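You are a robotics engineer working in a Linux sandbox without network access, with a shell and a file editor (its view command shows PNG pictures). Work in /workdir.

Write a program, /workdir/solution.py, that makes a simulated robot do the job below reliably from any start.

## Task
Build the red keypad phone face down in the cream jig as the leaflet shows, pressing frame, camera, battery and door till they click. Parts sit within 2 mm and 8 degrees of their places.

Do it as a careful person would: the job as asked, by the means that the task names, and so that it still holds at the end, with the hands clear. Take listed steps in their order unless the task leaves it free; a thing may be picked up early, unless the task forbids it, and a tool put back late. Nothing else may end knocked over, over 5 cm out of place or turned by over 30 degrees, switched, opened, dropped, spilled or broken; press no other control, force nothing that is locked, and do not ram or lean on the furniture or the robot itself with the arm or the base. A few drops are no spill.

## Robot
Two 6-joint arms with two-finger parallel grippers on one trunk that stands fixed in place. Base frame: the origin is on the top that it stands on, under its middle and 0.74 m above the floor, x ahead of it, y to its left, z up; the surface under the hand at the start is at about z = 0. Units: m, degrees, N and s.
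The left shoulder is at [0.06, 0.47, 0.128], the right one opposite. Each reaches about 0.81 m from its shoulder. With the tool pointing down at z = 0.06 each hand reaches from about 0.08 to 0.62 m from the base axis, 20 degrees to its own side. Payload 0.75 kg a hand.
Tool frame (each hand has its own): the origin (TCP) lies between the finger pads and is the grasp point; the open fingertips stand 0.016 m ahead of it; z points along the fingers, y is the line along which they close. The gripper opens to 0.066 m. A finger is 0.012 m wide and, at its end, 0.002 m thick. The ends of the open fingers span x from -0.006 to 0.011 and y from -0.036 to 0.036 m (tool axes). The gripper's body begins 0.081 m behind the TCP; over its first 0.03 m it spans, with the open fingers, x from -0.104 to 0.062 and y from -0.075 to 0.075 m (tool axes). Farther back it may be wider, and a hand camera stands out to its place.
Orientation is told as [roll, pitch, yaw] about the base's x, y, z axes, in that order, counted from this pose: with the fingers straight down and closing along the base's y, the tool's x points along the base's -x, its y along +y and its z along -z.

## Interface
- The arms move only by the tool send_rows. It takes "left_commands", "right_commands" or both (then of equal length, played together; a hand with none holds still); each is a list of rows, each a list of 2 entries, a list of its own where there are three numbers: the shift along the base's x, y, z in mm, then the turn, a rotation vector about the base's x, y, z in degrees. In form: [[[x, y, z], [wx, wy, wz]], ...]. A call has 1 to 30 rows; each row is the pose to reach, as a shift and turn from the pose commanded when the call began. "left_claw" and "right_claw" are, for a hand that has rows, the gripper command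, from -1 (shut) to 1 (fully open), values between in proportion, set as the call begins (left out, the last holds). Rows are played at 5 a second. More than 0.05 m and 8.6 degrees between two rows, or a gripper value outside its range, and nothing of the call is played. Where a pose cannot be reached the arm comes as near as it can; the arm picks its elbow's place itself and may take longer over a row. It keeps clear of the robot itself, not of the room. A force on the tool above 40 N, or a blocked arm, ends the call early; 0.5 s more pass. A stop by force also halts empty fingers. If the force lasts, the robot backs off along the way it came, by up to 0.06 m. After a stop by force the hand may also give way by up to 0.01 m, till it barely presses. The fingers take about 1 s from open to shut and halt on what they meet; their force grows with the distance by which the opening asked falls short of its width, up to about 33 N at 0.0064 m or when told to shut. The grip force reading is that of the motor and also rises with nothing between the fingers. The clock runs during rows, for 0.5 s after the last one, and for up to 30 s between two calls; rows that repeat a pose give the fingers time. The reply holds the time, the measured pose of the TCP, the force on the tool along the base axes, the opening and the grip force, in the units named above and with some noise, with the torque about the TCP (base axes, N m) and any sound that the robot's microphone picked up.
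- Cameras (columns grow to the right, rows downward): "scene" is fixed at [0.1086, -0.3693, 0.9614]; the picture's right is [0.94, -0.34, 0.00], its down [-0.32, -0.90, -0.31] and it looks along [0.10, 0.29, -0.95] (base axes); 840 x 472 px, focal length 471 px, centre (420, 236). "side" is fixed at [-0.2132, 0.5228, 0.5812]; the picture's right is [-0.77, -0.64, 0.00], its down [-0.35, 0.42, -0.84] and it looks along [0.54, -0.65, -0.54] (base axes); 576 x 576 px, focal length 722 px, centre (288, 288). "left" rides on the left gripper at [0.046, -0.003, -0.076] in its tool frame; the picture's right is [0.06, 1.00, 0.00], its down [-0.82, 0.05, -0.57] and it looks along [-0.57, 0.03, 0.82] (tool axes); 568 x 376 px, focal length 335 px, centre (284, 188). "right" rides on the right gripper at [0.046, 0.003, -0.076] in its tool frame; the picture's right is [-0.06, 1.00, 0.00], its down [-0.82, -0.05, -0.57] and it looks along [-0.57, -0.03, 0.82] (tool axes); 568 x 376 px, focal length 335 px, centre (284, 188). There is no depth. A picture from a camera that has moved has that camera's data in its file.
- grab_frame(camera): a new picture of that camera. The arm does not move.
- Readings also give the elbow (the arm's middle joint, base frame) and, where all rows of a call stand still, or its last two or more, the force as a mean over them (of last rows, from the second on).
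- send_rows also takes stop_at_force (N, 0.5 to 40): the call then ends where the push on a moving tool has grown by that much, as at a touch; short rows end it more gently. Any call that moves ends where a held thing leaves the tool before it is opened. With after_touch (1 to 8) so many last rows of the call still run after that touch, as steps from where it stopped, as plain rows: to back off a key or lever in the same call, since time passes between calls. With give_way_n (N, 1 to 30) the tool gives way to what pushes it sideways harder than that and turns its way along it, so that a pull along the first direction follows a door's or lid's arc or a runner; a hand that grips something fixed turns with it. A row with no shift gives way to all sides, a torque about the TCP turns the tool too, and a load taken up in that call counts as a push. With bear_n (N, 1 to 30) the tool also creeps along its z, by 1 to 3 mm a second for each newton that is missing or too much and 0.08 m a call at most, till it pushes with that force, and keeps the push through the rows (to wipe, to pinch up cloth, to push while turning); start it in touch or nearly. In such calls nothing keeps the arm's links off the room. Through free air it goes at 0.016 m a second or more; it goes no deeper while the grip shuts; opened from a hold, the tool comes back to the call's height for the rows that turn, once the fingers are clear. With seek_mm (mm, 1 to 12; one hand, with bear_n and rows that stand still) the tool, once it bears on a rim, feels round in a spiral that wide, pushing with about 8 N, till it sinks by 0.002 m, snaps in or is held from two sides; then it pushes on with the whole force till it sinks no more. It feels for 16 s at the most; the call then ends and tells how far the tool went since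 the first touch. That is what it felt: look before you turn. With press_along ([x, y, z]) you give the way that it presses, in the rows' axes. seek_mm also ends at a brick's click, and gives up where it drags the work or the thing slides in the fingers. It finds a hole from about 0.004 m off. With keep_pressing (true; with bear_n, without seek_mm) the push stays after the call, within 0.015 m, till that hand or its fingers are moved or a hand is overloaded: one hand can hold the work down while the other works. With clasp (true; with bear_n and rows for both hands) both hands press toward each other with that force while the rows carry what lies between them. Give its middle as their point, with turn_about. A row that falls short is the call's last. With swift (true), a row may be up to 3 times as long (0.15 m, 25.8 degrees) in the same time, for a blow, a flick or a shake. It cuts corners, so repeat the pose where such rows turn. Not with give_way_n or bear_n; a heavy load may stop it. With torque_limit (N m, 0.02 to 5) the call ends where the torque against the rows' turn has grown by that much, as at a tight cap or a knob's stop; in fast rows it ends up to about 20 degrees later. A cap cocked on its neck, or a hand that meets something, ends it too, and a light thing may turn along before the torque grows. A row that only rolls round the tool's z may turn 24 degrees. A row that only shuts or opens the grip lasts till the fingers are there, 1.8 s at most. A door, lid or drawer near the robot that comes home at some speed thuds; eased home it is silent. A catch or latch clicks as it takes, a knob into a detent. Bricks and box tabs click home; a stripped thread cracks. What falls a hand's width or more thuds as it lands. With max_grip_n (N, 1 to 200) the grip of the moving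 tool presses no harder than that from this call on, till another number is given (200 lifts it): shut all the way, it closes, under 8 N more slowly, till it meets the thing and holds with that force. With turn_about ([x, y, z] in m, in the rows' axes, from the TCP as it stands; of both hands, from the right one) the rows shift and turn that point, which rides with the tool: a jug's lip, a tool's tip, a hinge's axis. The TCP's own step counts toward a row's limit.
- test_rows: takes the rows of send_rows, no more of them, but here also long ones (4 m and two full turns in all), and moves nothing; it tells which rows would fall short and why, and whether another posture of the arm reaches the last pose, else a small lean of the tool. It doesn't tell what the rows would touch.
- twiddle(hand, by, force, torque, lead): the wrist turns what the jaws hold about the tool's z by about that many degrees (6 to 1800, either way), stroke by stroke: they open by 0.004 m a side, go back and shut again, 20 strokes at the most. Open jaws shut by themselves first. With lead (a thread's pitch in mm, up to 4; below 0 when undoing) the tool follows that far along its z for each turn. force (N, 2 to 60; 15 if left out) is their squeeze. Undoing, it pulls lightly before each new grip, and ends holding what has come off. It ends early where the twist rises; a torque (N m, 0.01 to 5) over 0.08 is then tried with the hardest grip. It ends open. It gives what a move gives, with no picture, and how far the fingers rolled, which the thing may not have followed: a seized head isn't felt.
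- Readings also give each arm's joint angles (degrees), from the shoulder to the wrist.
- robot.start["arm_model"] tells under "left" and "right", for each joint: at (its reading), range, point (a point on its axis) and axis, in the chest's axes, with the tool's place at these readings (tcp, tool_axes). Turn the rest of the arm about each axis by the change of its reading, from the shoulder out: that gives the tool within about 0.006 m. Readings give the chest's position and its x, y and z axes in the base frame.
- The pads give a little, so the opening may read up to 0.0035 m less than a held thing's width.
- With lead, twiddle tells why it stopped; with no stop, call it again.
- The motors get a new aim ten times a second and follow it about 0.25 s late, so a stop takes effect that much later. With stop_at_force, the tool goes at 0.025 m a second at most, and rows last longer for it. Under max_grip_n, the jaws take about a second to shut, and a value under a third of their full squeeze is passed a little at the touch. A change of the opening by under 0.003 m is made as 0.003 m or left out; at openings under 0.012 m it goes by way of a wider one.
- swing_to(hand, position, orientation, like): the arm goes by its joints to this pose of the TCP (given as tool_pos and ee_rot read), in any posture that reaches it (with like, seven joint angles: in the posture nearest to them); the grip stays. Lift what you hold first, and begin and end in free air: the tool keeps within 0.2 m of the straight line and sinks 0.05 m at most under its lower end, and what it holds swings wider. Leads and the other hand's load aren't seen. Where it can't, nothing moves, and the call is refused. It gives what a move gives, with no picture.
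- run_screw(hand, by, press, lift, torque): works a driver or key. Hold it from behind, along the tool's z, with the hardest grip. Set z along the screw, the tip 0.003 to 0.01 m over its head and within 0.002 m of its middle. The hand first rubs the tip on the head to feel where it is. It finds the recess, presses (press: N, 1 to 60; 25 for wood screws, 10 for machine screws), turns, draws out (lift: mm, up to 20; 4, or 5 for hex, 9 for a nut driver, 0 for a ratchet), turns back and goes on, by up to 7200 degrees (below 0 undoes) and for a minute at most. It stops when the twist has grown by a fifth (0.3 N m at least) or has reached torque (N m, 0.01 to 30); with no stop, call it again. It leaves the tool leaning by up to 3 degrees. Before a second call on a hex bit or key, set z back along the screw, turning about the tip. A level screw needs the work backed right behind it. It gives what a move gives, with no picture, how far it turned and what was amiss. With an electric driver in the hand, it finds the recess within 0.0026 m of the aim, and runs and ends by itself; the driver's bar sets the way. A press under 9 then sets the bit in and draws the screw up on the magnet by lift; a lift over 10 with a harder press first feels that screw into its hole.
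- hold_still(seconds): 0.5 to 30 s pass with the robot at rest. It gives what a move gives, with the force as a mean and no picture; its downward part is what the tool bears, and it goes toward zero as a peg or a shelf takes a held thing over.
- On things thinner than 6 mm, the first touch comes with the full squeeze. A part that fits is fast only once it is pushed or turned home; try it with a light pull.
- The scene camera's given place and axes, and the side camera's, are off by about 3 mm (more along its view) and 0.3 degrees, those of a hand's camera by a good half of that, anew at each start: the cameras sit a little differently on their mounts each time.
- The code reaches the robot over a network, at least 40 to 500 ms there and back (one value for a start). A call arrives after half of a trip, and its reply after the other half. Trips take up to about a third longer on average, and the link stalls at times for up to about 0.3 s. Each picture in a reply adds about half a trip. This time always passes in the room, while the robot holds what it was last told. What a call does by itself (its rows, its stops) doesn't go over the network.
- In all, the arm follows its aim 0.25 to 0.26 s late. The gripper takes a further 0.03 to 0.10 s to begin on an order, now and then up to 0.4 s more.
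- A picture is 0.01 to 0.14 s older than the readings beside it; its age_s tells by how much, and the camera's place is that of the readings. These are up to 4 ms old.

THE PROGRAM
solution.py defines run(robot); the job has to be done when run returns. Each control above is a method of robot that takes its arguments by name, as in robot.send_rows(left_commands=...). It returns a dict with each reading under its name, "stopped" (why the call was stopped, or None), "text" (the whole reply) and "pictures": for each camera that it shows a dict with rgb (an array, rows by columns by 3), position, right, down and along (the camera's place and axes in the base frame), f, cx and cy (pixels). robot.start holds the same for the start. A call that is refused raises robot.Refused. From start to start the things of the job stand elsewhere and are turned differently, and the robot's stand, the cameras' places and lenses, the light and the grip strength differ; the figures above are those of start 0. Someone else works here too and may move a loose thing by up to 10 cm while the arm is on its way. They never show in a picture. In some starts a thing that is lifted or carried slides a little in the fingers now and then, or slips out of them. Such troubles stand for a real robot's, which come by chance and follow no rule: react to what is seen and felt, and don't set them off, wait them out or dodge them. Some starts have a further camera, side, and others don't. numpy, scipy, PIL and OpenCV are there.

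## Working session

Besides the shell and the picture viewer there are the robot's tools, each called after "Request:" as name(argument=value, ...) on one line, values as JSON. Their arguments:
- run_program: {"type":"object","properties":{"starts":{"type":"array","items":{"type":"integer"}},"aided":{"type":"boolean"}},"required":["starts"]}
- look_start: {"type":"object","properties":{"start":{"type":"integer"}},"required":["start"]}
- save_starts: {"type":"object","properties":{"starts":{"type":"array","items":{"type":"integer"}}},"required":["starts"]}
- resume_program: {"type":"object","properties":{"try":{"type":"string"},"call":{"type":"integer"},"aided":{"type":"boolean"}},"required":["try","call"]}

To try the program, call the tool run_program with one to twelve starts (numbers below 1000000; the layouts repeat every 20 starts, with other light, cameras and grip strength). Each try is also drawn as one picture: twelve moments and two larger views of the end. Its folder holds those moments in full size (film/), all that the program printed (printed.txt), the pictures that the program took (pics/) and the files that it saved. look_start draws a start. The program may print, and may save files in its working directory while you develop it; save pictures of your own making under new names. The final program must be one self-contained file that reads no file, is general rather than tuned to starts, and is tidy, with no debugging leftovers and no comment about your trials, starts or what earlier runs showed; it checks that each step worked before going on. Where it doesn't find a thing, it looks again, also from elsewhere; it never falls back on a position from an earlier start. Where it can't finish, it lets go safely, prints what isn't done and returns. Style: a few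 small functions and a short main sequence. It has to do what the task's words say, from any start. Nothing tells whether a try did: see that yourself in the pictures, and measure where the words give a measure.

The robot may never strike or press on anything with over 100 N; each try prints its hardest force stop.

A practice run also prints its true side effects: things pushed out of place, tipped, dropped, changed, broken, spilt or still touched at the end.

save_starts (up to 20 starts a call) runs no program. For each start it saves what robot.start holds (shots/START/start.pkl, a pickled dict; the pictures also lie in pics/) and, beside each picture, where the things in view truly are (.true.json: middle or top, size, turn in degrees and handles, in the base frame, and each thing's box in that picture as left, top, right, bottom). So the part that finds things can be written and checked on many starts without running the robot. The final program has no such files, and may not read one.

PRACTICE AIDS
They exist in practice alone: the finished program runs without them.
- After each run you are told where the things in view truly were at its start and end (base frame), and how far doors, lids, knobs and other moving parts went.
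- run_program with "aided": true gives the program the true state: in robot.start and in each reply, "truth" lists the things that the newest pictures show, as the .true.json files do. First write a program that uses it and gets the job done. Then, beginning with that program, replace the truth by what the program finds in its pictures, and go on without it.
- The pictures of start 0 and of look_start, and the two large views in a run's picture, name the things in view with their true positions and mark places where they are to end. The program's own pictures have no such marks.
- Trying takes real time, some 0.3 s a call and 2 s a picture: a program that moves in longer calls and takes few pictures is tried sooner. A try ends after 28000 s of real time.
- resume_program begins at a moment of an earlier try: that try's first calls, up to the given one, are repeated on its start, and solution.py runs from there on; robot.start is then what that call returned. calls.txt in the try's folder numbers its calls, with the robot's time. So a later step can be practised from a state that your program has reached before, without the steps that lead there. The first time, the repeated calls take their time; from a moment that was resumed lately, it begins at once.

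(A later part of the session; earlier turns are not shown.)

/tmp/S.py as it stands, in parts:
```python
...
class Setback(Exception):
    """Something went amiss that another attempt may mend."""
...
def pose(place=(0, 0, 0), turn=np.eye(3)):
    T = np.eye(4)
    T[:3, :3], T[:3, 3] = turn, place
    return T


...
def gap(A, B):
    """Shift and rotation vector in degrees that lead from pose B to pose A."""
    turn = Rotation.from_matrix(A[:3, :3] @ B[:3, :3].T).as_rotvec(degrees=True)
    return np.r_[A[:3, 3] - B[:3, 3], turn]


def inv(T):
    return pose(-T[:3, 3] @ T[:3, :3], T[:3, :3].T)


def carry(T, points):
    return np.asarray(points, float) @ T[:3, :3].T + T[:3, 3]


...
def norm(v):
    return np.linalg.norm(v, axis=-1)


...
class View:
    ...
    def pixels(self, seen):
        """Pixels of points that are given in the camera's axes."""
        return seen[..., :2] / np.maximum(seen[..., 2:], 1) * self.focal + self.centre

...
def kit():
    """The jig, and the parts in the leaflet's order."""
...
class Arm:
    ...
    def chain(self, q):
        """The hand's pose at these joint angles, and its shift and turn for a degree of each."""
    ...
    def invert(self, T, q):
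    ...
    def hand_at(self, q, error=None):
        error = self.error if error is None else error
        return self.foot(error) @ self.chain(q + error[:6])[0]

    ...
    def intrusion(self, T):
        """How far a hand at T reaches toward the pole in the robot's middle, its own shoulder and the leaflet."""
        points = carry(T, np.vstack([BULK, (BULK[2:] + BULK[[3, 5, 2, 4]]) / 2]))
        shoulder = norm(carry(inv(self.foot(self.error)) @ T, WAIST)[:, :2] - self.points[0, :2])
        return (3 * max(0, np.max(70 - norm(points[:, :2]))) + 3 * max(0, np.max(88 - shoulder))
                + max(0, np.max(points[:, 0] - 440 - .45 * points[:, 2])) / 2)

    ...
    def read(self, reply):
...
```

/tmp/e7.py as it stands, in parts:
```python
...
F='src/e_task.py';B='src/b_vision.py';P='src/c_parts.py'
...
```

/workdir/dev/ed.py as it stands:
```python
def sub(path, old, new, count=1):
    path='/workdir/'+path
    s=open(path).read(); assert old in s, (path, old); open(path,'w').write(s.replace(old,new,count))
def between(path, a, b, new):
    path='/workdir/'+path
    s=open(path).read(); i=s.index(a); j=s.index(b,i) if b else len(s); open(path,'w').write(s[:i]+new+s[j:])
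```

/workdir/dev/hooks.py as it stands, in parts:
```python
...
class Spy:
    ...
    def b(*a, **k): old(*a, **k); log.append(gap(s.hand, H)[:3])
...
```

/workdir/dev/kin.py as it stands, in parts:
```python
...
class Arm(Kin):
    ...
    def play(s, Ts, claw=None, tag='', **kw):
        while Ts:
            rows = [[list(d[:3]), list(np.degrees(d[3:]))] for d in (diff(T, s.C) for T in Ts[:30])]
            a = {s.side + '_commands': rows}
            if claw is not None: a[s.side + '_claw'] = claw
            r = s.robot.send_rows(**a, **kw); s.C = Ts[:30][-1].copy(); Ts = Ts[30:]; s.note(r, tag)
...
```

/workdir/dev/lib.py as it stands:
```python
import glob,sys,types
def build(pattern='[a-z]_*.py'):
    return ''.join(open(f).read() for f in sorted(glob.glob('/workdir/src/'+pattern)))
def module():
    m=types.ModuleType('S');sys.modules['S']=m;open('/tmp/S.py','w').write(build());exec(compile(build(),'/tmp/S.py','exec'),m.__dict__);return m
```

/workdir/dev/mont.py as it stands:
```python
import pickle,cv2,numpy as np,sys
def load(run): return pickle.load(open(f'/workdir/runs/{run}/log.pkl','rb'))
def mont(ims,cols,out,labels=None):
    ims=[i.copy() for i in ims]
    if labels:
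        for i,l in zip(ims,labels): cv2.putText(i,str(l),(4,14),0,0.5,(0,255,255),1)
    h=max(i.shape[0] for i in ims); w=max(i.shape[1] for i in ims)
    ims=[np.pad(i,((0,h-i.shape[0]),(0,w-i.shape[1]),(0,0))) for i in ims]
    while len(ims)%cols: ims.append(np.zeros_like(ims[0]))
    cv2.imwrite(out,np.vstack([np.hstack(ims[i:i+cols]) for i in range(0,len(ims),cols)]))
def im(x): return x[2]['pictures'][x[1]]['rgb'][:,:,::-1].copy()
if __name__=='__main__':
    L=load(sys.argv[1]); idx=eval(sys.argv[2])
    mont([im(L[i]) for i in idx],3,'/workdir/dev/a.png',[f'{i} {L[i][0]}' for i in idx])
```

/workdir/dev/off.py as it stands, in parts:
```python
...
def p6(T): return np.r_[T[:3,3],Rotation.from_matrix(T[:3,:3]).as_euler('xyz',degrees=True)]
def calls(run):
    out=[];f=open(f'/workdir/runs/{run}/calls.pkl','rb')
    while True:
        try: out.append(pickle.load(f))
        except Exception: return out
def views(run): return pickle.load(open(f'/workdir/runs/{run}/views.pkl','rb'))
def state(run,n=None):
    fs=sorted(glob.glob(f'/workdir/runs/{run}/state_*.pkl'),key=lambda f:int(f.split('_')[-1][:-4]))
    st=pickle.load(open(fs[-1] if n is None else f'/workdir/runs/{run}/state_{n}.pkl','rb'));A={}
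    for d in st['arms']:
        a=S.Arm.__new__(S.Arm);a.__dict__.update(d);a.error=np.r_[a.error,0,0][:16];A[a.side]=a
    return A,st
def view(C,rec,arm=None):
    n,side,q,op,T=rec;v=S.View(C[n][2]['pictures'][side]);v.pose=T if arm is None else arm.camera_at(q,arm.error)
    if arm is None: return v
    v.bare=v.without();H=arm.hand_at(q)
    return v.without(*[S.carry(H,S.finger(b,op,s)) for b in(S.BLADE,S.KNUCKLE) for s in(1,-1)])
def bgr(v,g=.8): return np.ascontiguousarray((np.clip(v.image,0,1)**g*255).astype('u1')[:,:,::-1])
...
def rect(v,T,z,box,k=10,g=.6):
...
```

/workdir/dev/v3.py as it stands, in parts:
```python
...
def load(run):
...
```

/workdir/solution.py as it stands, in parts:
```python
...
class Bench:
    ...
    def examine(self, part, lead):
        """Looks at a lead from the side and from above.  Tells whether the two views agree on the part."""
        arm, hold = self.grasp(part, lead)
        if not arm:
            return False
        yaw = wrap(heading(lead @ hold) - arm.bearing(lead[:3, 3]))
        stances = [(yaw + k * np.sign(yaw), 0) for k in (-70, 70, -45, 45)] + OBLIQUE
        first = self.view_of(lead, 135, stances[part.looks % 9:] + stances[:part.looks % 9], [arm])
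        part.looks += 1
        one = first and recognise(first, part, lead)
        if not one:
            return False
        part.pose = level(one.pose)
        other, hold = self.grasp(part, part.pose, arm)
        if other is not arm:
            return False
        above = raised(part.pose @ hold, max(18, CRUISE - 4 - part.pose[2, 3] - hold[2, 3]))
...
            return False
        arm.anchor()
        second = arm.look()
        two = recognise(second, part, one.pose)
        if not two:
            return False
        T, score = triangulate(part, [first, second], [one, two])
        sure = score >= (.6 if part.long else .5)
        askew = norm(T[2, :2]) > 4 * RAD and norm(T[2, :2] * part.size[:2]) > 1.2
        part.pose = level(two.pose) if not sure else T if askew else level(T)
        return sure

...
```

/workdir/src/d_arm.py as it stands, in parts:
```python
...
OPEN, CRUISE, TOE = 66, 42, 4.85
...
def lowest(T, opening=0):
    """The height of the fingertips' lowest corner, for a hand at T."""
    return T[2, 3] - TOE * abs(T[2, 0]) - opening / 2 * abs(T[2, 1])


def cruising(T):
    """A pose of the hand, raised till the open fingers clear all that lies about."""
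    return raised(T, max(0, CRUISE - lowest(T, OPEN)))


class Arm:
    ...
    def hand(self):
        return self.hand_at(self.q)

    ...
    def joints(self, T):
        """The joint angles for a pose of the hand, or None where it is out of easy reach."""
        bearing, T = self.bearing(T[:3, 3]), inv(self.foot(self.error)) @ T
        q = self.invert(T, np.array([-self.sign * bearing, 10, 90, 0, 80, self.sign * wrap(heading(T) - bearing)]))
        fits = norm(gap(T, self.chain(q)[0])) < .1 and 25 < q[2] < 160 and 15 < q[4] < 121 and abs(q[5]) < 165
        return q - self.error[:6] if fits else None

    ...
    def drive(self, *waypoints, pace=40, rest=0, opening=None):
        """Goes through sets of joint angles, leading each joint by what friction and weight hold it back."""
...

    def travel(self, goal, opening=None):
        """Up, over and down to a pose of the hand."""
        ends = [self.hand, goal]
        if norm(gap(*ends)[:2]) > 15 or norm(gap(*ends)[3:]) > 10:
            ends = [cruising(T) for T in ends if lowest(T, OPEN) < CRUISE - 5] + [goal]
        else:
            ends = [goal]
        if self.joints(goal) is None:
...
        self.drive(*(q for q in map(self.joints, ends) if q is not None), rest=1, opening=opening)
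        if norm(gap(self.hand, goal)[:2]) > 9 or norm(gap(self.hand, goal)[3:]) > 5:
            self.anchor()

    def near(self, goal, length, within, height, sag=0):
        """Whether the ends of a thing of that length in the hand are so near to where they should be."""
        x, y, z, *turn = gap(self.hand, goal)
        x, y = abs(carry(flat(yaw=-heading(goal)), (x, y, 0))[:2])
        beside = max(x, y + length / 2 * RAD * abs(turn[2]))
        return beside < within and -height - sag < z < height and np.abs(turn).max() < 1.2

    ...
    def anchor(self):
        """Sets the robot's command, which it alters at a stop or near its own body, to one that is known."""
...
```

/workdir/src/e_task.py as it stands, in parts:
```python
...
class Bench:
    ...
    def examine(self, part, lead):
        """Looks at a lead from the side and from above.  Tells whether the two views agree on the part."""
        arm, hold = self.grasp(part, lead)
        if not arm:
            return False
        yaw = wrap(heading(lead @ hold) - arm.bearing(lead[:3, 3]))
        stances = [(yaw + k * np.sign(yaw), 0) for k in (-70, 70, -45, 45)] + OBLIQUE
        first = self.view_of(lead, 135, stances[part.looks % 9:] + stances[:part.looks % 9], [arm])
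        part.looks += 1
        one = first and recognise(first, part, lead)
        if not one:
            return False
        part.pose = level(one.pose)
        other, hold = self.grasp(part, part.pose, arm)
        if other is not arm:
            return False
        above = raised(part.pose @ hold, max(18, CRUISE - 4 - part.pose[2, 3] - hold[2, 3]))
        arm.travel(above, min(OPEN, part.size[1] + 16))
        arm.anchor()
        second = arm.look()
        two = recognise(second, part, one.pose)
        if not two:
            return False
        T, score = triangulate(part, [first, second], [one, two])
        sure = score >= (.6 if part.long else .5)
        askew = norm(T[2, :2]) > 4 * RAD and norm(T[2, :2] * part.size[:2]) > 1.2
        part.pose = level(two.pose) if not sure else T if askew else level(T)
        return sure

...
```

View /workdir/dev/a.png

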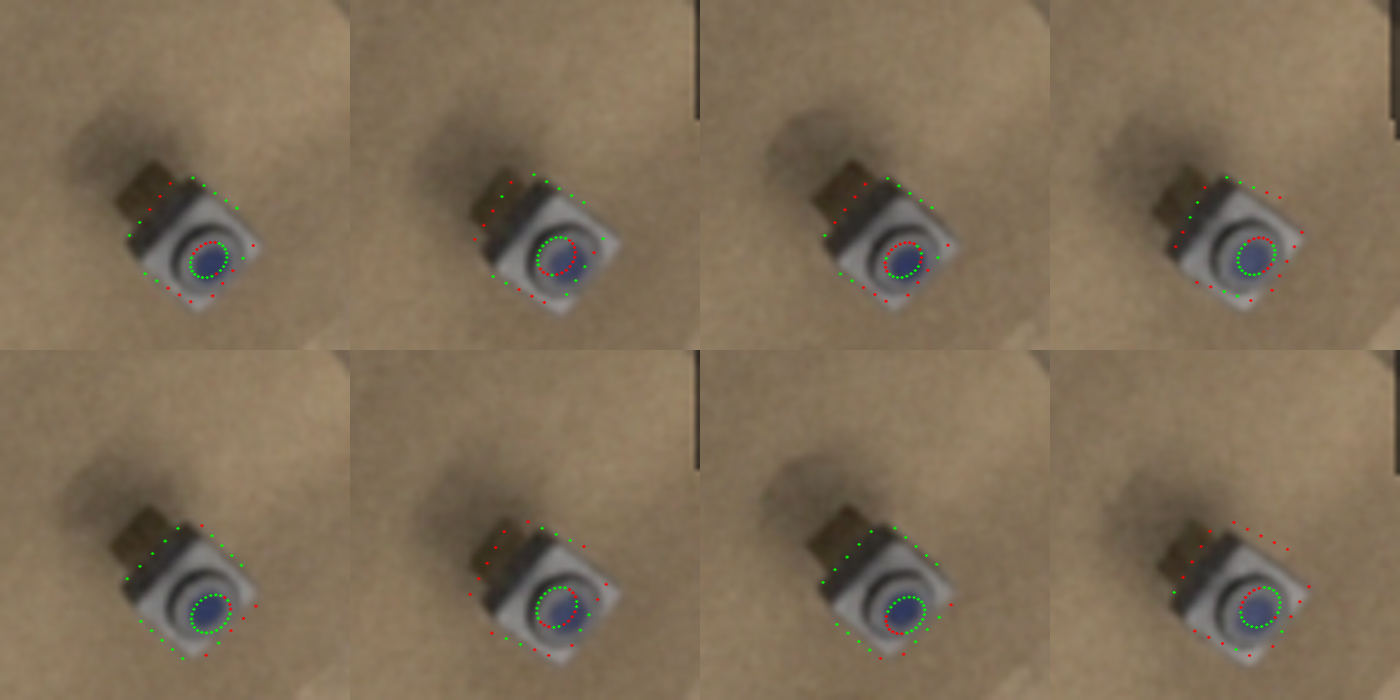

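```bash
cd /workdir/dev; cat > /tmp/c4.py <<'E'
import sys; sys.path.insert(0,'/workdir/dev')
from off import *
run='049_start43';C=calls(run);A,st=state(run);arm=A['right']
for n0,n in ((383,385),(393,395),(402,403),(403,405)):
    arm.read(C[n0][2]);start=arm.chain(arm.q+arm.play.mean(0)*arm.load(arm.q))[0]@S.inv(S.HAND);print(n,[l for l in C[n][2]['text'].split('\n') if not l.startswith(('left','right','chest'))])
    q=arm.q
    for row in C[n][1]['right_commands']:
        T=S.pose(start[:3,3]+row[0],Rotation.from_rotvec(row[1],degrees=True).as_matrix()@start[:3,:3])@S.HAND;q=arm.invert(T,q)
        H=arm.hand_at(q);print('  ',p6(H).round(1),q.round(),'intr %.0f'%arm.intrusion(H),S.norm(S.carry(T,S.WAIST)[:,:2]-arm.points[0,:2]).round())
    arm.read(C[n][2]);print('  ->',p6(arm.hand).round(1))
E
python /tmp/c4.py; python v3.py 2>&1 | tail -20
```

```text
385 ['t: 591.5']
   [ 183.  -379.3   56.7   22.7    2.5  135. ] [ 42. -14. 140.  -1.  74. -91.] intr 0 [161. 161. 218. 175. 253. 118. 248. 108. 236. 186.]
   [ 180.2 -376.8   55.3   21.3    6.1  129.7] [ 44. -14. 141.  -2.  73. -83.] intr 0 [156. 156. 210. 164. 248. 108. 249. 112. 244. 198.]
   [ 176.6 -373.6   53.5   18.7   10.1  122.8] [ 47. -15. 141.  -3.  72. -72.] intr 0 [150. 150. 199. 151. 241.  97. 249. 120. 254. 211.]
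   [ 172.8 -370.5   51.8   15.4   13.4  115.5] [ 50. -16. 142.  -3.  71. -61.] intr 5 [144. 144. 186. 138. 232.  90. 248. 130. 262. 224.]
   [ 168.9 -367.4   50.    11.6   15.8  107.9] [ 53. -16. 143.  -4.  70. -51.] intr 16 [137. 137. 173. 126. 222.  88. 246. 140. 268. 235.]
   [ 165.  -364.3   48.2    7.4   17.3   99.9] [ 56. -17. 144.  -5.  69. -40.] intr 12 [131. 131. 160. 116. 211.  90. 242. 152. 273. 245.]
   [ 160.9 -361.2   46.3    3.1   17.8   91.9] [ 58. -18. 145.  -5.  67. -29.] intr 0 [126. 126. 147. 107. 198.  97. 237. 163. 276. 253.]
   [ 157.5 -358.8   44.8   -0.3   17.5   85.4] [ 61. -18. 146.  -6.  67. -21.] intr 0 [122. 122. 136. 103. 187. 104. 231. 172. 277. 259.]
   [ 155.8 -357.5   44.1   -1.9   17.2   82.2] [ 62. -19. 146.  -6.  66. -17.] intr 0 [120. 120. 131. 101. 181. 108. 228. 176. 277. 262.]
   [ 155.8 -357.5   44.1   -1.9   17.2   82.2] [ 62. -19. 146.  -6.  66. -17.] intr 0 [120. 120. 131. 101. 181. 108. 228. 176. 277. 262.]
  -> [ 179.6 -380.5   54.    22.9    4.8  131.6]
395 ['t: 603.0']
   [ 179.5 -377.7   55.4   21.3    6.7  128.2] [ 44. -14. 141.  -2.  73. -81.] intr 0 [155. 155. 208. 162. 246. 106. 248. 113. 246. 200.]
   [ 175.7 -375.6   51.3   19.3    9.8  122.9] [ 47. -15. 142.  -2.  72. -73.] intr 0 [148. 148. 198. 150. 240.  96. 248. 118. 252. 209.]
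   [ 170.8 -373.2   46.1   16.1   13.   115.9] [ 50. -15. 143.  -3.  70. -62.] intr 12 [141. 141. 185. 136. 230.  88. 245. 126. 258. 220.]
   [ 165.8 -370.9   41.    12.4   15.5  108.6] [ 52. -16. 145.  -4.  68. -52.] intr 28 [133. 133. 171. 123. 219.  84. 242. 136. 263. 230.]
   [ 160.8 -368.8   35.8    8.4   17.   101.1] [ 55. -16. 146.  -4.  66. -41.] intr 29 [126. 126. 156. 111. 206.  84. 236. 145. 267. 239.]
   [ 155.6 -366.7   30.7    4.2   17.6   93.4] [ 58. -16. 148.  -5.  64. -31.] intr 18 [119. 119. 142. 101. 193.  89. 230. 155. 268. 246.]
   [ 151.4 -365.2   26.5    0.9   17.4   87.3] [ 61. -17. 149.  -5.  62. -22.] intr 1 [114. 114. 130.  95. 181.  95. 224. 163. 268. 250.]
   [ 149.3 -364.5   24.4   -0.7   17.    84.3] [ 62. -17. 149.  -6.  61. -18.] intr 0 [111. 111. 124.  92. 175.  99. 220. 166. 268. 252.]
   [ 150.6 -363.5   24.9   -0.4   17.1   84.5] [ 61. -17. 149.  -6.  61. -19.] intr 0 [113. 113. 127.  94. 177.  99. 222. 167. 270. 253.]
   [ 150.6 -363.5   24.9   -0.4   17.1   84.5] [ 61. -17. 149.  -6.  61. -19.] intr 0 [113. 113. 127.  94. 177.  99. 222. 167. 270. 253.]
   [ 150.6 -363.5   24.9   -0.4   17.1   84.5] [ 61. -17. 149.  -6.  61. -19.] intr 0 [113. 113. 127.  94. 177.  99. 222. 167. 270. 253.]
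   [ 150.6 -363.5   24.9   -0.4   17.1   84.5] [ 61. -17. 149.  -6.  61. -19.] intr 0 [113. 113. 127.  94. 177.  99. 222. 167. 270. 253.]
  -> [ 150.4 -364.6   22.6   -0.3   17.4   84.4]
403 ['t: 615.6']
   [ 152.2 -364.    55.3    1.1   16.8   87.6] [ 60. -22. 146.  -5.  69. -24.] intr 1 [115. 115. 132.  96. 183.  95. 225. 163. 269. 251.]
   [ 155.9 -366.1   55.7    4.4   17.2   94. ] [ 58. -21. 145.  -4.  70. -33.] intr 19 [120. 120. 143. 102. 194.  88. 231. 155. 268. 245.]
   [ 160.3 -368.8   56.1    8.6   16.7  102. ] [ 55. -19. 144.  -4.  71. -43.] intr 33 [126. 126. 157. 111. 207.  83. 236. 144. 266. 237.]
   [ 164.8 -371.6   56.4   12.7   15.3  109.8] [ 53. -18. 143.  -3.  72. -53.] intr 32 [133. 133. 171. 123. 219.  82. 241. 133. 261. 228.]
   [ 169.1 -374.4   56.7   16.5   12.9  117.3] [ 50. -17. 142.  -3.  72. -64.] intr 16 [140. 140. 184. 136. 229.  86. 243. 123. 255. 217.]
   [ 173.4 -377.2   56.8   19.8    9.7  124.5] [ 47. -16. 142.  -2.  73. -74.] intr 0 [147. 147. 197. 150. 238.  95. 245. 114. 248. 205.]
   [ 177.6 -380.2   56.9   22.3    5.7  131.3] [ 44. -14. 141.  -2.  74. -84.] intr 0 [153. 153. 209. 164. 245. 107. 245. 108. 239. 192.]
   [ 180.9 -382.6   56.9   23.8    2.2  136.6] [ 42. -13. 140.  -1.  75. -93.] intr 0 [159. 159. 217. 175. 250. 118. 244. 104. 231. 181.]
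   [ 182.5 -383.8   56.9   24.3    0.3  139.1] [ 41. -13. 140.  -1.  75. -97.] intr 0 [161. 161. 221. 180. 252. 124. 243. 104. 227. 175.]
   [ 182.5 -383.8   56.9   24.3    0.3  139.1] [ 41. -13. 140.  -1.  75. -97.] intr 0 [161. 161. 221. 180. 252. 124. 243. 104. 227. 175.]
  -> [ 179.1 -384.    55.3   24.7    0.1  139.1]
405 ['t: 618.0']
   [ 180.3 -380.9   56.8   23.3    1.5  136.5] [ 42. -14. 140.  -1.  74. -93.] intr 0 [159. 159. 217. 175. 250. 118. 244. 105. 232. 181.]
   [ 178.  -379.1   55.5   21.9    3.9  131.2] [ 43. -15. 141.  -1.  73. -87.] intr 0 [155. 155. 210. 165. 246. 108. 246. 108. 239. 191.]
   [ 175.1 -376.9   53.9   19.8    6.5  124.3] [ 44. -16. 142.  -1.  72. -78.] intr 0 [149. 149. 200. 153. 240.  98. 246. 114. 247. 203.]
   [ 172.1 -374.7   52.3   17.5    8.7  117.2] [ 45. -17. 143.  -0.  71. -70.] intr 7 [143. 143. 189. 141. 233.  89. 246. 121. 255. 214.]
   [ 169.1 -372.5   50.6   15.    10.3  110. ] [ 46. -18. 144.  -0.  70. -62.] intr 25 [137. 137. 178. 129. 224.  85. 244. 130. 261. 224.]
   [ 166.  -370.2   48.9   12.4   11.4  102.6] [ 47. -19. 145.   0.  68. -53.] intr 31 [131. 131. 166. 119. 215.  83. 241. 140. 266. 234.]
   [ 163.  -368.    47.3    9.8   12.    95.1] [ 48. -20. 145.   0.  67. -45.] intr 26 [126. 126. 154. 109. 204.  86. 237. 150. 269. 242.]
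   [ 159.9 -365.7   45.6    7.3   12.    87.6] [ 49. -21. 146.   1.  66. -37.] intr 9 [122. 122. 142. 102. 192.  92. 232. 160. 271. 249.]
   [ 156.7 -363.4   43.9    5.    11.7   80. ] [ 50. -22. 147.   1.  65. -29.] intr 0 [118. 118. 130.  96. 180. 101. 225. 170. 272. 255.]
   [ 153.6 -361.1   42.3    2.9   10.9   72.5] [ 52. -23. 148.   1.  63. -20.] intr 0 [115. 115. 118.  93. 167. 111. 218. 180. 272. 260.]
   [ 150.5 -358.8   40.6    1.2    9.9   65. ] [ 53. -24. 149.   1.  62. -12.] intr 2 [113. 113. 108.  93. 153. 122. 209. 189. 269. 263.]
   [ 148.  -357.    39.3    0.1    8.9   59.1] [ 53. -25. 150.   1.  61.  -6.] intr 0 [112. 112. 100.  95. 142. 132. 202. 195. 267. 265.]
   [ 146.8 -356.    38.6   -0.3    8.3   56.1] [ 54. -25. 150.   2.  61.  -2.] intr 0 [112. 112.  97.  97. 136. 136. 198. 198. 265. 265.]
   [ 146.8 -356.    38.6   -0.3    8.3   56.1] [ 54. -25. 150.   2.  61.  -2.] intr 0 [112. 112.  97.  97. 136. 136. 198. 198. 265. 265.]
  -> [ 178.2 -378.9   54.    21.9    4.8  128.1]
front housing    21 mean -0.41 sd 0.45 max 1.41 scores [0.87 0.92 0.94 0.97] med 1.00
display          20 mean -0.30 sd 0.56 max 1.55 scores [0.68 0.75 0.75 0.76] med 0.79
keymat           20 mean -0.03 sd 0.45 max 1.08 scores [0.89 0.9  0.91 0.91] med 0.94
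microphone       20 mean -0.04 sd 0.20 max 0.52 scores [0.96 0.96 1.   1.  ] med 1.00
earpiece         20 mean -0.16 sd 0.36 max 1.15 scores [0.97 1.   1.   1.  ] med 1.00
circuit board    21 mean -0.02 sd 0.40 max 1.10 scores [0.75 0.76 0.8  0.81] med 0.84
middle frame     20 mean 0.20 sd 0.34 max 0.98 scores [0.85 0.88 0.92 0.92] med 0.98
camera           20 mean -0.24 sd 0.25 max 0.85 scores [0.52 0.61 0.73 0.77] med 0.92
vibration motor  19 mean 0.17 sd 0.30 max 1.22 scores [0.72 0.78 0.83 0.89] med 1.00
loudspeaker      19 mean -0.42 sd 0.28 max 1.01 scores [0.92 0.92 0.96 0.98] med 0.98
SIM card         20 mean 0.29 sd 0.25 max 0.77 scores [0.67 0.96 0.96 0.98] med 1.00
battery          19 mean 0.20 sd 0.20 max 0.54 scores [0.89 0.94 0.94 0.96] med 0.99
battery door     19 mean 0.34 sd 0.37 max 0.89 scores [0.85 0.89 0.92 0.94] med 0.99
```

```bash
cd /workdir/dev; cat > /tmp/e5.py <<'E'
import sys; sys.path.insert(0,'/workdir/dev')
from ed import *
between('src/d_arm.py', "    def travel(self, goal, opening=None):", "    def near(self", '''    def travel(self, goal, opening=None):
        """Up, over and down to a pose of the hand.  Tells whether it got there."""
        if self.joints(goal) is None:
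            raise Setback("a place is out of the %s arm's reach" % self.side)
        for _ in range(2):
            far = norm(gap(self.hand, goal)[:2]) > 15 or norm(gap(self.hand, goal)[3:]) > 10
            ends = [cruising(T) for T in (self.hand, goal) if far and lowest(T, OPEN) < CRUISE - 5] + [goal]
            self.drive(*(q for q in map(self.joints, ends) if q is not None), rest=1, opening=opening)
            if norm(gap(self.hand, goal)[:2]) < 9 and norm(gap(self.hand, goal)[3:]) < 5:
                return True
            self.anchor()
        return False

''')
sub('src/e_task.py', """        arm.travel(above, min(OPEN, part.size[1] + 16))
        arm.anchor()
""", """        if not arm.travel(above, min(OPEN, part.size[1] + 16)):
            return False
        arm.anchor()
""")
E
python /tmp/e5.py; for s in 45 50; do sed -n '/DROP.*SIM/,/FIT.*SIM/p' ../runs/049_start$s/printed.txt | grep -E "rec|tri|aim|inspect|located" | cut -c1-140; done; sed -n '/DROP #126/,/DROP #1078/p' ../runs/049_start46/printed.txt | grep -vE "settle|rec #|tri " | cut -c1-150 | awk '/examine failed/{n++; if(n>8 && n%12) next} {print}' | head -70
```

```text
   rec #597 SIM card 0.70 [ 254.53 -187.55    4.63   -0.14   -3.64  -59.16]
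   rec #600 SIM card 0.67 [ 257.88 -187.94    9.31   -0.04   -2.67  -61.52]
   tri 0.67 [ 257.8  -187.7     8.56    2.21   -1.14  -61.36]
 located #600 SIM card right [ 257.8  -187.7     8.56  -61.36] true [ 261. -186.    8.    9.  -61.  180.]
   aim #608 0.52 hold [  -0.75   -0.04    0.04   -0.01    0.58 -179.95] on seat [ 0.79 -0.56  9.06  0.08  0.54  0.1 ] base [ 0.44 -0.38  0.1
   aim #612 0.48 hold [ -0.78  -0.02  -0.01  -0.04  -0.8  179.98] on seat [ 0.41 -0.32  2.78  0.01 -1.35 -0.11] base [ 0.53 -0.39  0.17] tru
   aim #618 0.48 hold [ -0.7   -0.03  -0.05  -0.05  -1.43 179.97] on seat [-0.32 -0.06  1.56  0.1  -0.81 -0.18] base [ 0.59 -0.4   0.18] tru
 inspect #622 miss 0.53 0.67 0.67 [-0.53  0.01 -0.21] true [260.  10.  21.  22. -90. 180.]
 inspect #630 miss 0.38 0.67 0.67 [ 0.13 -0.28 -0.46] true [259.   9.  21.  22. -90. 180.]
   rec #854 SIM card 0.67 [ 320.61 -177.15    6.82    0.35    0.7   -84.14]
   rec #857 SIM card 0.67 [ 321.45 -177.15    7.89    0.44   -0.04  -83.69]
   tri 0.67 [ 321.45 -177.33    8.4     2.42   -0.77  -83.69]
 located #857 SIM card right [ 321.45 -177.33    8.4   -83.69] true [ 325. -169.    8.    9.  -84.  180.]
   aim #866 0.41 hold [  0.14  -0.08  -0.06  -0.03   0.27 179.99] on seat [ 1.84 -1.48  8.06  0.02  0.13  0.23] base [ 0.43 -0.39 -0.05] tru
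   aim #874 0.63 hold [ -2.97  -0.     1.87  -0.05  13.13 179.93] on seat [ 2.77 -0.28  4.96  0.01 12.81 -0.02] base [ 0.5  -0.42 -0.04] tru
   aim #884 0.36 hold [ -2.57   0.03   1.9   -0.09  13.55 179.85] on seat [-0.24  0.15  5.7  -0.1   0.55 -0.03] base [ 0.52 -0.42 -0.03] tru
 inspect #889 miss 2.47 0.65 0.67 [-2.47  0.16 -0.01] true [260.  12.  21.  23. -90. 177.]
 inspect #907 miss 0.17 0.67 0.67 [ 0.17  0.05 -0.01] true [260.   9.  21.  22. -90. 180.]
 inspect #916 miss 0.12 0.67 0.67 [-0.02  0.06  0.28] true [260.   9.  21.  22. -90. 180.]
DROP #126 display f 0.63 [215.3   -6.8   49.91 -84.44] true [214.  -5.  13.  23. -83.   8.]
Setback with the display: dropped on purpose
   examine failed #136 [212.32 -39.72  16.   -87.5 ] true [214.  -5.  13.  23. -83.   8.]
   examine failed #141 [208.6  -62.49   8.47 -89.67] true [214.  -5.  13.  23. -83.   8.]
 located #146 display right [215.63  -6.45  17.12 -83.1 ] true [214.  -5.  13.  23. -83.   8.]
Setback with the display: the fingers do not get round it
 located #186 display right [215.87  -7.16  17.15 -83.05] true [215.  -6.  13.  23. -83.   8.]
   drag [-7.87 64.52] 25 [-12.81  50.33 -19.33]
 shoved #222 display [202.74  42.74  -1.96 -83.05]
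   examine failed #224 [202.74  42.74  -1.96 -83.05] true [208.  33.   0.  41. -90.  77.]
   examine failed #233 [ 285.51  163.39    0.   -166.31] true [208.  33.   0.  41. -90.  77.]
   examine failed #238 [ 279.74  152.72    4.97 -164.69] true [208.  33.   0.  41. -90.  77.]
   examine failed #243 [ 273.4   156.01    7.77 -166.17] true [208.  33.   0.  41. -90.  77.]
   examine failed #247 [210.61 -61.11  16.   -91.13] true [208.  33.   0.  41. -90.  77.]
   examine failed #255 [189.96 193.93  16.   -75.99] true [208.  33.   0.  41. -90.  77.]
   examine failed #275 [279.17 163.3   22.18 -78.59] true [208.  33.   0.  41. -90.  77.]
TROUBLE looked too long for the display
 located #302 keymat left [186.84 193.28  16.29 -75.83] true [188. 196.  16.  19. -76.   0.]
 picked #309 width 35.5 force 6.7 hold [ 0.26  0.    0.23  0.   -0.13  0.  ]
   aim #311 0.89 hold [-0.41  0.1   0.43  0.23 -0.69 -0.13] on seat [-3.84  1.34 10.88  0.04 -0.47 -0.13] base [-0.19  0.28  0.03] true [212. -14.  24
   aim #317 0.91 hold [-0.48  0.08  0.57  0.44 -0.41 -0.06] on seat [-0.14 -0.05  3.11  0.28  0.43  0.3 ] base [-0.2   0.35  0.04] true [210. -18.  16
 inspect #321 miss 0.23 0.93 0.93 [ 0.23 -0.12  0.23] true [210. -18.  13.  17. -90.   0.]
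 press #328 height -0.54 F 3
 inspect #330 miss 0.24 0.90 0.90 [-0.03 -0.19  0.13] true [210. -18.  13.  17. -90.   0.]
FIT #330 t720 keymat
 located #337 microphone right [ 160.94 -271.31   15.72  -94.08] true [ 161. -270.   16.   19.  -94.    0.]
 picked #342 width 7.0 force 21.7 hold [  0.66   0.     1.16   0.     0.14 180.  ]
   aim #344 0.75 hold [  0.57  -0.1    1.19  -0.04   0.14 180.  ] on seat [ 3.16 -0.48  8.24 -0.06 -0.58  0.23] base [-0.53  0.37  0.06] true [210.   
   aim #351 0.75 hold [  0.53  -0.13   1.2   -0.06   0.15 180.  ] on seat [-0.39  0.5   4.08 -0.12 -0.42 -0.25] base [-0.45  0.13  0.15] true [210.   
   aim #360 0.75 hold [  0.56  -0.14   1.21  -0.07   0.15 180.  ] on seat [ 0.26  0.17  5.13 -0.17 -0.66 -0.19] base [-0.45  0.05  0.15] true [210.   
 inspect #364 miss 0.18 0.75 0.75 [0.1  0.13 0.78] true [210.   9.  13.  16. -90.   0.]
 press #370 height -0.15 F 3
 inspect #372 miss 0.08 0.71 0.71 [-0.02 -0.04 -0.53] true [210.   9.  13.  16. -90.   0.]
FIT #372 t785 microphone
 located #377 earpiece right [ 164.71 -221.47   15.86  -93.68] true [ 165. -220.   16.   19.  -94.    0.]
 picked #381 width 11.3 force 10.3 hold [  0.25  -0.     1.08   0.    -0.21 180.  ]
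   aim #383 0.81 hold [  0.92   0.01   1.13   0.    -0.19 179.99] on seat [ 0.98 -1.9  10.72 -0.11 -0.35  0.63] base [ 0.26  0.04 -0.04] true [208. -9
   aim #395 0.81 hold [  0.88   0.01   1.16   0.    -0.18 179.99] on seat [-0.25 -0.1   3.92  0.05 -0.   -0.1 ] base [0.32 0.08 0.02] true [210. -89. 
 inspect #399 miss 0.15 0.68 0.68 [-0.01 -0.12  0.44] true [210. -89.  13.  16. -89.   0.]
 press #406 height -0.06 F 3
 inspect #408 miss 0.31 0.65 0.65 [ 0.26 -0.3  -0.03] true [210. -90.  13.  16. -89.   0.]
FIT #408 t840 earpiece
 inspect #411 miss inf 0.75 0.74 [ 0.22 -0.07  0.03] true [208.  33.   0.  41. -90.  77.]
 inspect #413 miss inf 0.75 0.77 [ 0.22 -0.07  0.03] true [208.  33.   0.  41. -90.  77.]
   examine failed #457 [ 319.66 -292.86    0.    -97.25] true [206.  44.   0.  18. -90.  22.]
 located #462 display right [ 312.68 -283.56   18.81  -94.06] true [206.  44.   0.  18. -90.  22.]
 picked #468 width 33.5 force 6.8 hold [  3.53  -0.     5.67   0.     0.8  180.  ]
   aim #470 0.51 hold [  3.84   0.01   5.37  -0.09   0.32 179.35] on seat [ 2.32  2.63 16.63 -0.18 -0.73 -0.53] base [0.5  0.24 0.03] true [206.  44. 
   aim #478 0.55 hold [  3.76  -0.07   5.57  -0.02   0.19 179.17] on seat [ 0.03  1.15  8.19  0.12 -0.35 -0.24] base [ 0.46 -0.18 -0.04] true [206.  4
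   aim #483 0.55 hold [  3.74  -0.08   5.62   0.01   0.15 179.14] on seat [ 0.24  0.03  8.82  0.1  -0.58 -0.25] base [ 0.5  -0.27 -0.03] true [206.  4
 inspect #487 miss 1.20 0.45 0.46 [-1.2   0.93  0.31] true [206.  44.   0.  18. -90.  22.]
   drag [-0.93 -1.2 ] 11 [-1.28 -0.76  0.21]
 press #507 height 5.20 F 3
 inspect #509 miss 0.91 0.45 0.44 [-0.53  0.78  0.35] true [206.  44.   0.  18. -90.  22.]
 press #538 height 5.27 F 3
 inspect #540 miss 1.62 0.44 0.47 [-1.62  0.95  0.17] true [206.  44.   0.  18. -90.  22.]
   drag [-0.96 -1.62] 11 [-1.04 -1.44  0.19]
 press #558 height 5.22 F 3
 inspect #561 miss 0.84 0.44 0.43 [-0.84 -0.71  0.18] true [206.  44.   0.  18. -90.  22.]
 press #590 height 5.08 F 3
 inspect #592 miss 2.05 0.30 0.44 [-2.05  1.1  -0.18] true [206.  44.   0.  18. -90.  22.]
   drag [-1.11 -2.05] 11 [-0.73 -2.09  0.07]
 press #609 height 5.33 F 3
 inspect #611 miss 1.41 0.43 0.46 [-1.41  0.67  0.47] true [206.  44.   0.  18. -90.  22.]
 press #629 height 4.13 F 3
 inspect #632 miss 5.48 0.37 0.49 [-5.48  1.57 -2.45] true [206.  44.   0.  18. -90.  22.]
 located #637 display right [211.26 -59.58  17.83 -91.84] true [206.  44.   0.  18. -90.  22.]
 picked #652 width 33.7 force 7.8 hold [-10.79  -0.     2.13   0.     0.42 180.  ]
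   aim #654 0.61 hold [ -10.5    -0.33    1.31    0.03    4.1  -178.44] on seat [ 0.42  1.64 12.31  0.01  3.55  1.28] base [ 0.29 -0.14 -0.01] true [2
   aim #660 0.59 hold [ -10.65   -0.31    1.31   -0.04    4.54 -178.85] on seat [ 0.11 -0.06  5.79 -0.1   0.28 -0.25] base [ 0.25 -0.08 -0.18] true [2
```

```bash
cd /workdir/dev; cat > /tmp/c3.py <<'E'
import sys; sys.path.insert(0,'/workdir/dev')
from off import *
ims=[]
for run,ns in (('049_start45',(583,597,600,608)),('049_start50',(840,854,857,866))):
  C=calls(run);A,st=state(run);arm=A['right'];jig,parts=S.kit();p=parts[10]
  recs=views(run)
  for n in ns:
    rec=min(recs,key=lambda r:abs(r[0]-n));v=view(C,rec,arm)
    t=[t for t in C[rec[0]][2]['truth'] if t['name']=='sim card'][0];b=t['box'];u=(b[0]+b[2])//2,(b[1]+b[3])//2
    a=bgr(v)[max(0,u[1]-55):u[1]+55,max(0,u[0]-55):u[0]+55];ims.append(cv2.resize(a,(385,385),interpolation=cv2.INTER_CUBIC));print(rec[0],t['centre'],t['tilt'])
cv2.imwrite('a.png',np.vstack([np.hstack(ims[:4]),np.hstack(ims[4:])]))
E
python /tmp/c3.py
```

```text
Traceback (most recent call last):
  File "/tmp/c3.py", line 9, in <module>
    t=[t for t in C[rec[0]][2]['truth'] if t['name']=='sim card'][0];b=t['box'];u=(b[0]+b[2])//2,(b[1]+b[3])//2
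                                                                       ~^^^^^^^
KeyError: 'box'
```

View /workdir/dev/a.png

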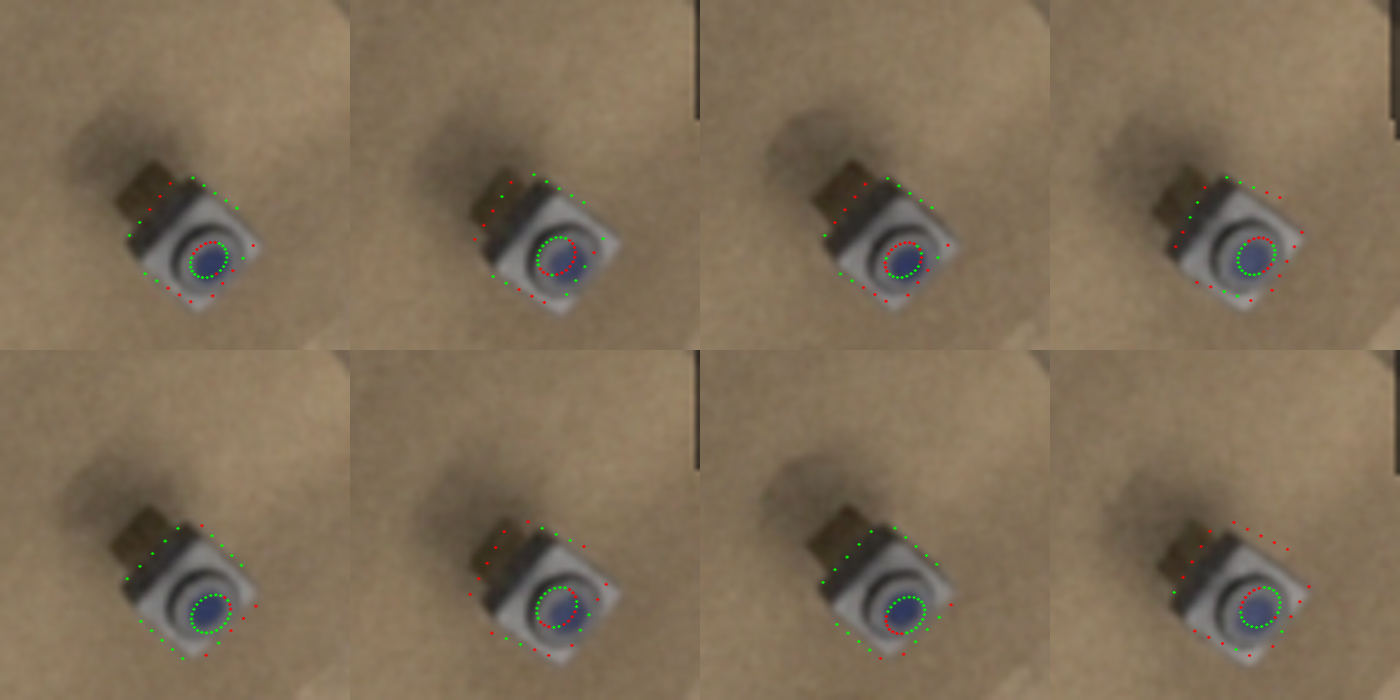

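```bash
cd /workdir/dev; sed -i "s/b=t\['box'\];u=(b\[0\]+b\[2\])\/\/2,(b\[1\]+b\[3\])\/\/2/u=v.pixels(S.carry(S.inv(v.pose),np.array(t['centre'])*1000)).astype(int)/" /tmp/c3.py; rm a.png; python /tmp/c3.py
```

```text
582 [0.29, -0.243, 0.016] 0
597 [0.261, -0.186, 0.008] 180
600 [0.261, -0.186, 0.008] 180
608 [0.259, 0.009, 0.03] 180
840 [0.3, -0.231, 0.016] 0
854 [0.325, -0.169, 0.008] 180
857 [0.325, -0.169, 0.008] 180
866 [0.258, 0.008, 0.03] 180
```

View /workdir/dev/a.png

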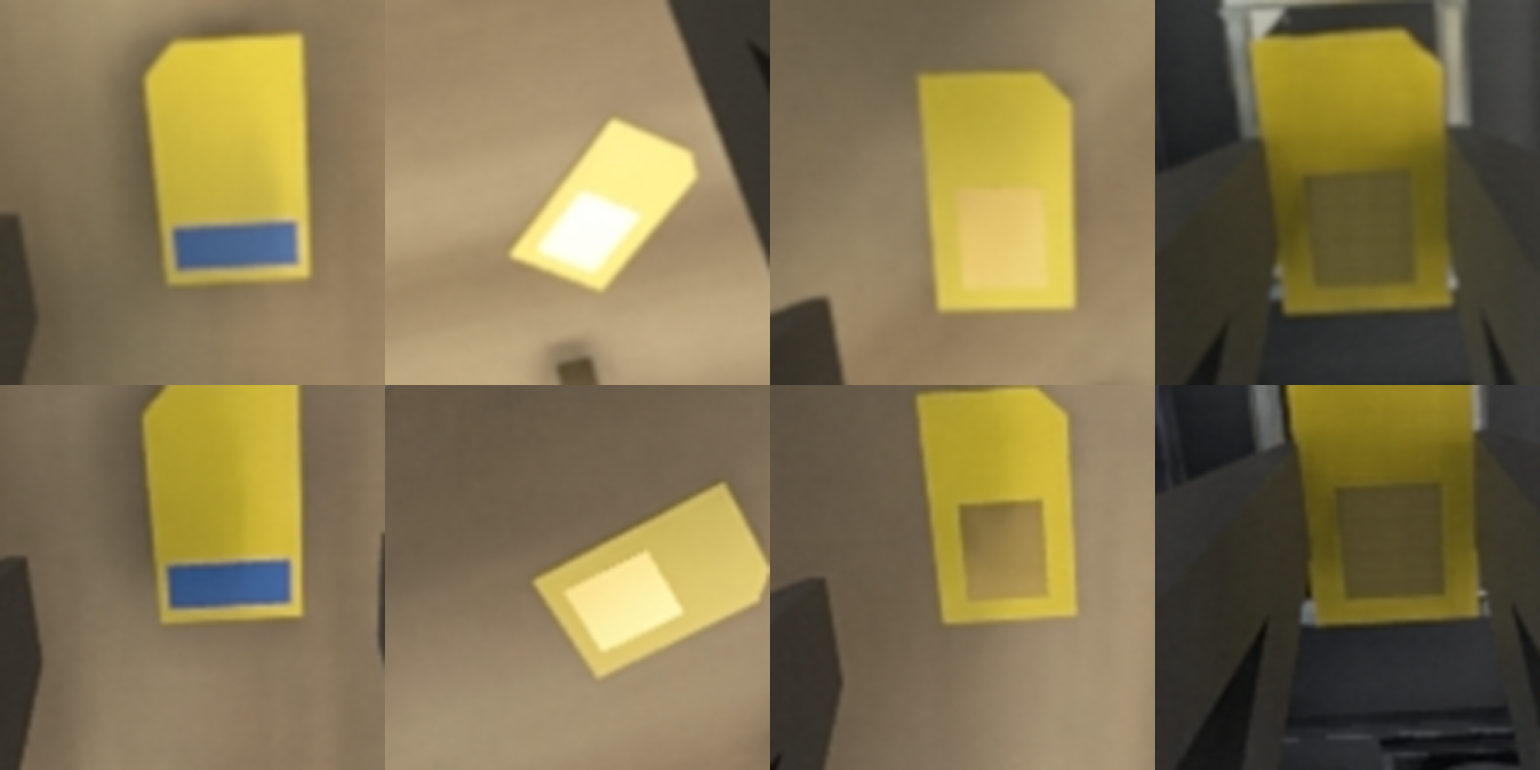

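```bash
cd /workdir/dev; cat > /tmp/c3.py <<'E'
import sys; sys.path.insert(0,'/workdir/dev')
from off import *
ims=[]
for run,lo in (('049_start45',590),('049_start50',850)):
  C=calls(run);A,st=state(run);arm=A['right'];F=st['firsts'][10];print(p6(F));k=0
  for rec in views(run):
    if rec[0]<lo or rec[1]!='right': continue
    v=view(C,rec,arm);u=v.pixels(S.carry(S.inv(v.pose),F[:3,3]))
    if 40<u[0]<530 and 30<u[1]<340 and k<2 and v.clear[int(u[1]),int(u[0])]:
        k+=1;ims.append(rect(v,F,0,(-25,25,-18,18),12));print(rec[0],S.carry(S.inv(F),v.pose[:3,3]))
ims+=[ims[0]*0]*(4-len(ims))
cv2.imwrite('a.png',np.vstack([np.hstack(ims[:2]),np.hstack(ims[2:])]))
E
rm a.png; python /tmp/c3.py
```

```text
[ 285.28 -245.14   16.81    0.      0.   -108.16]
597 [-53.72  60.39 114.36]
[ 296.4  -239.47   16.69    0.      0.    -89.27]
```

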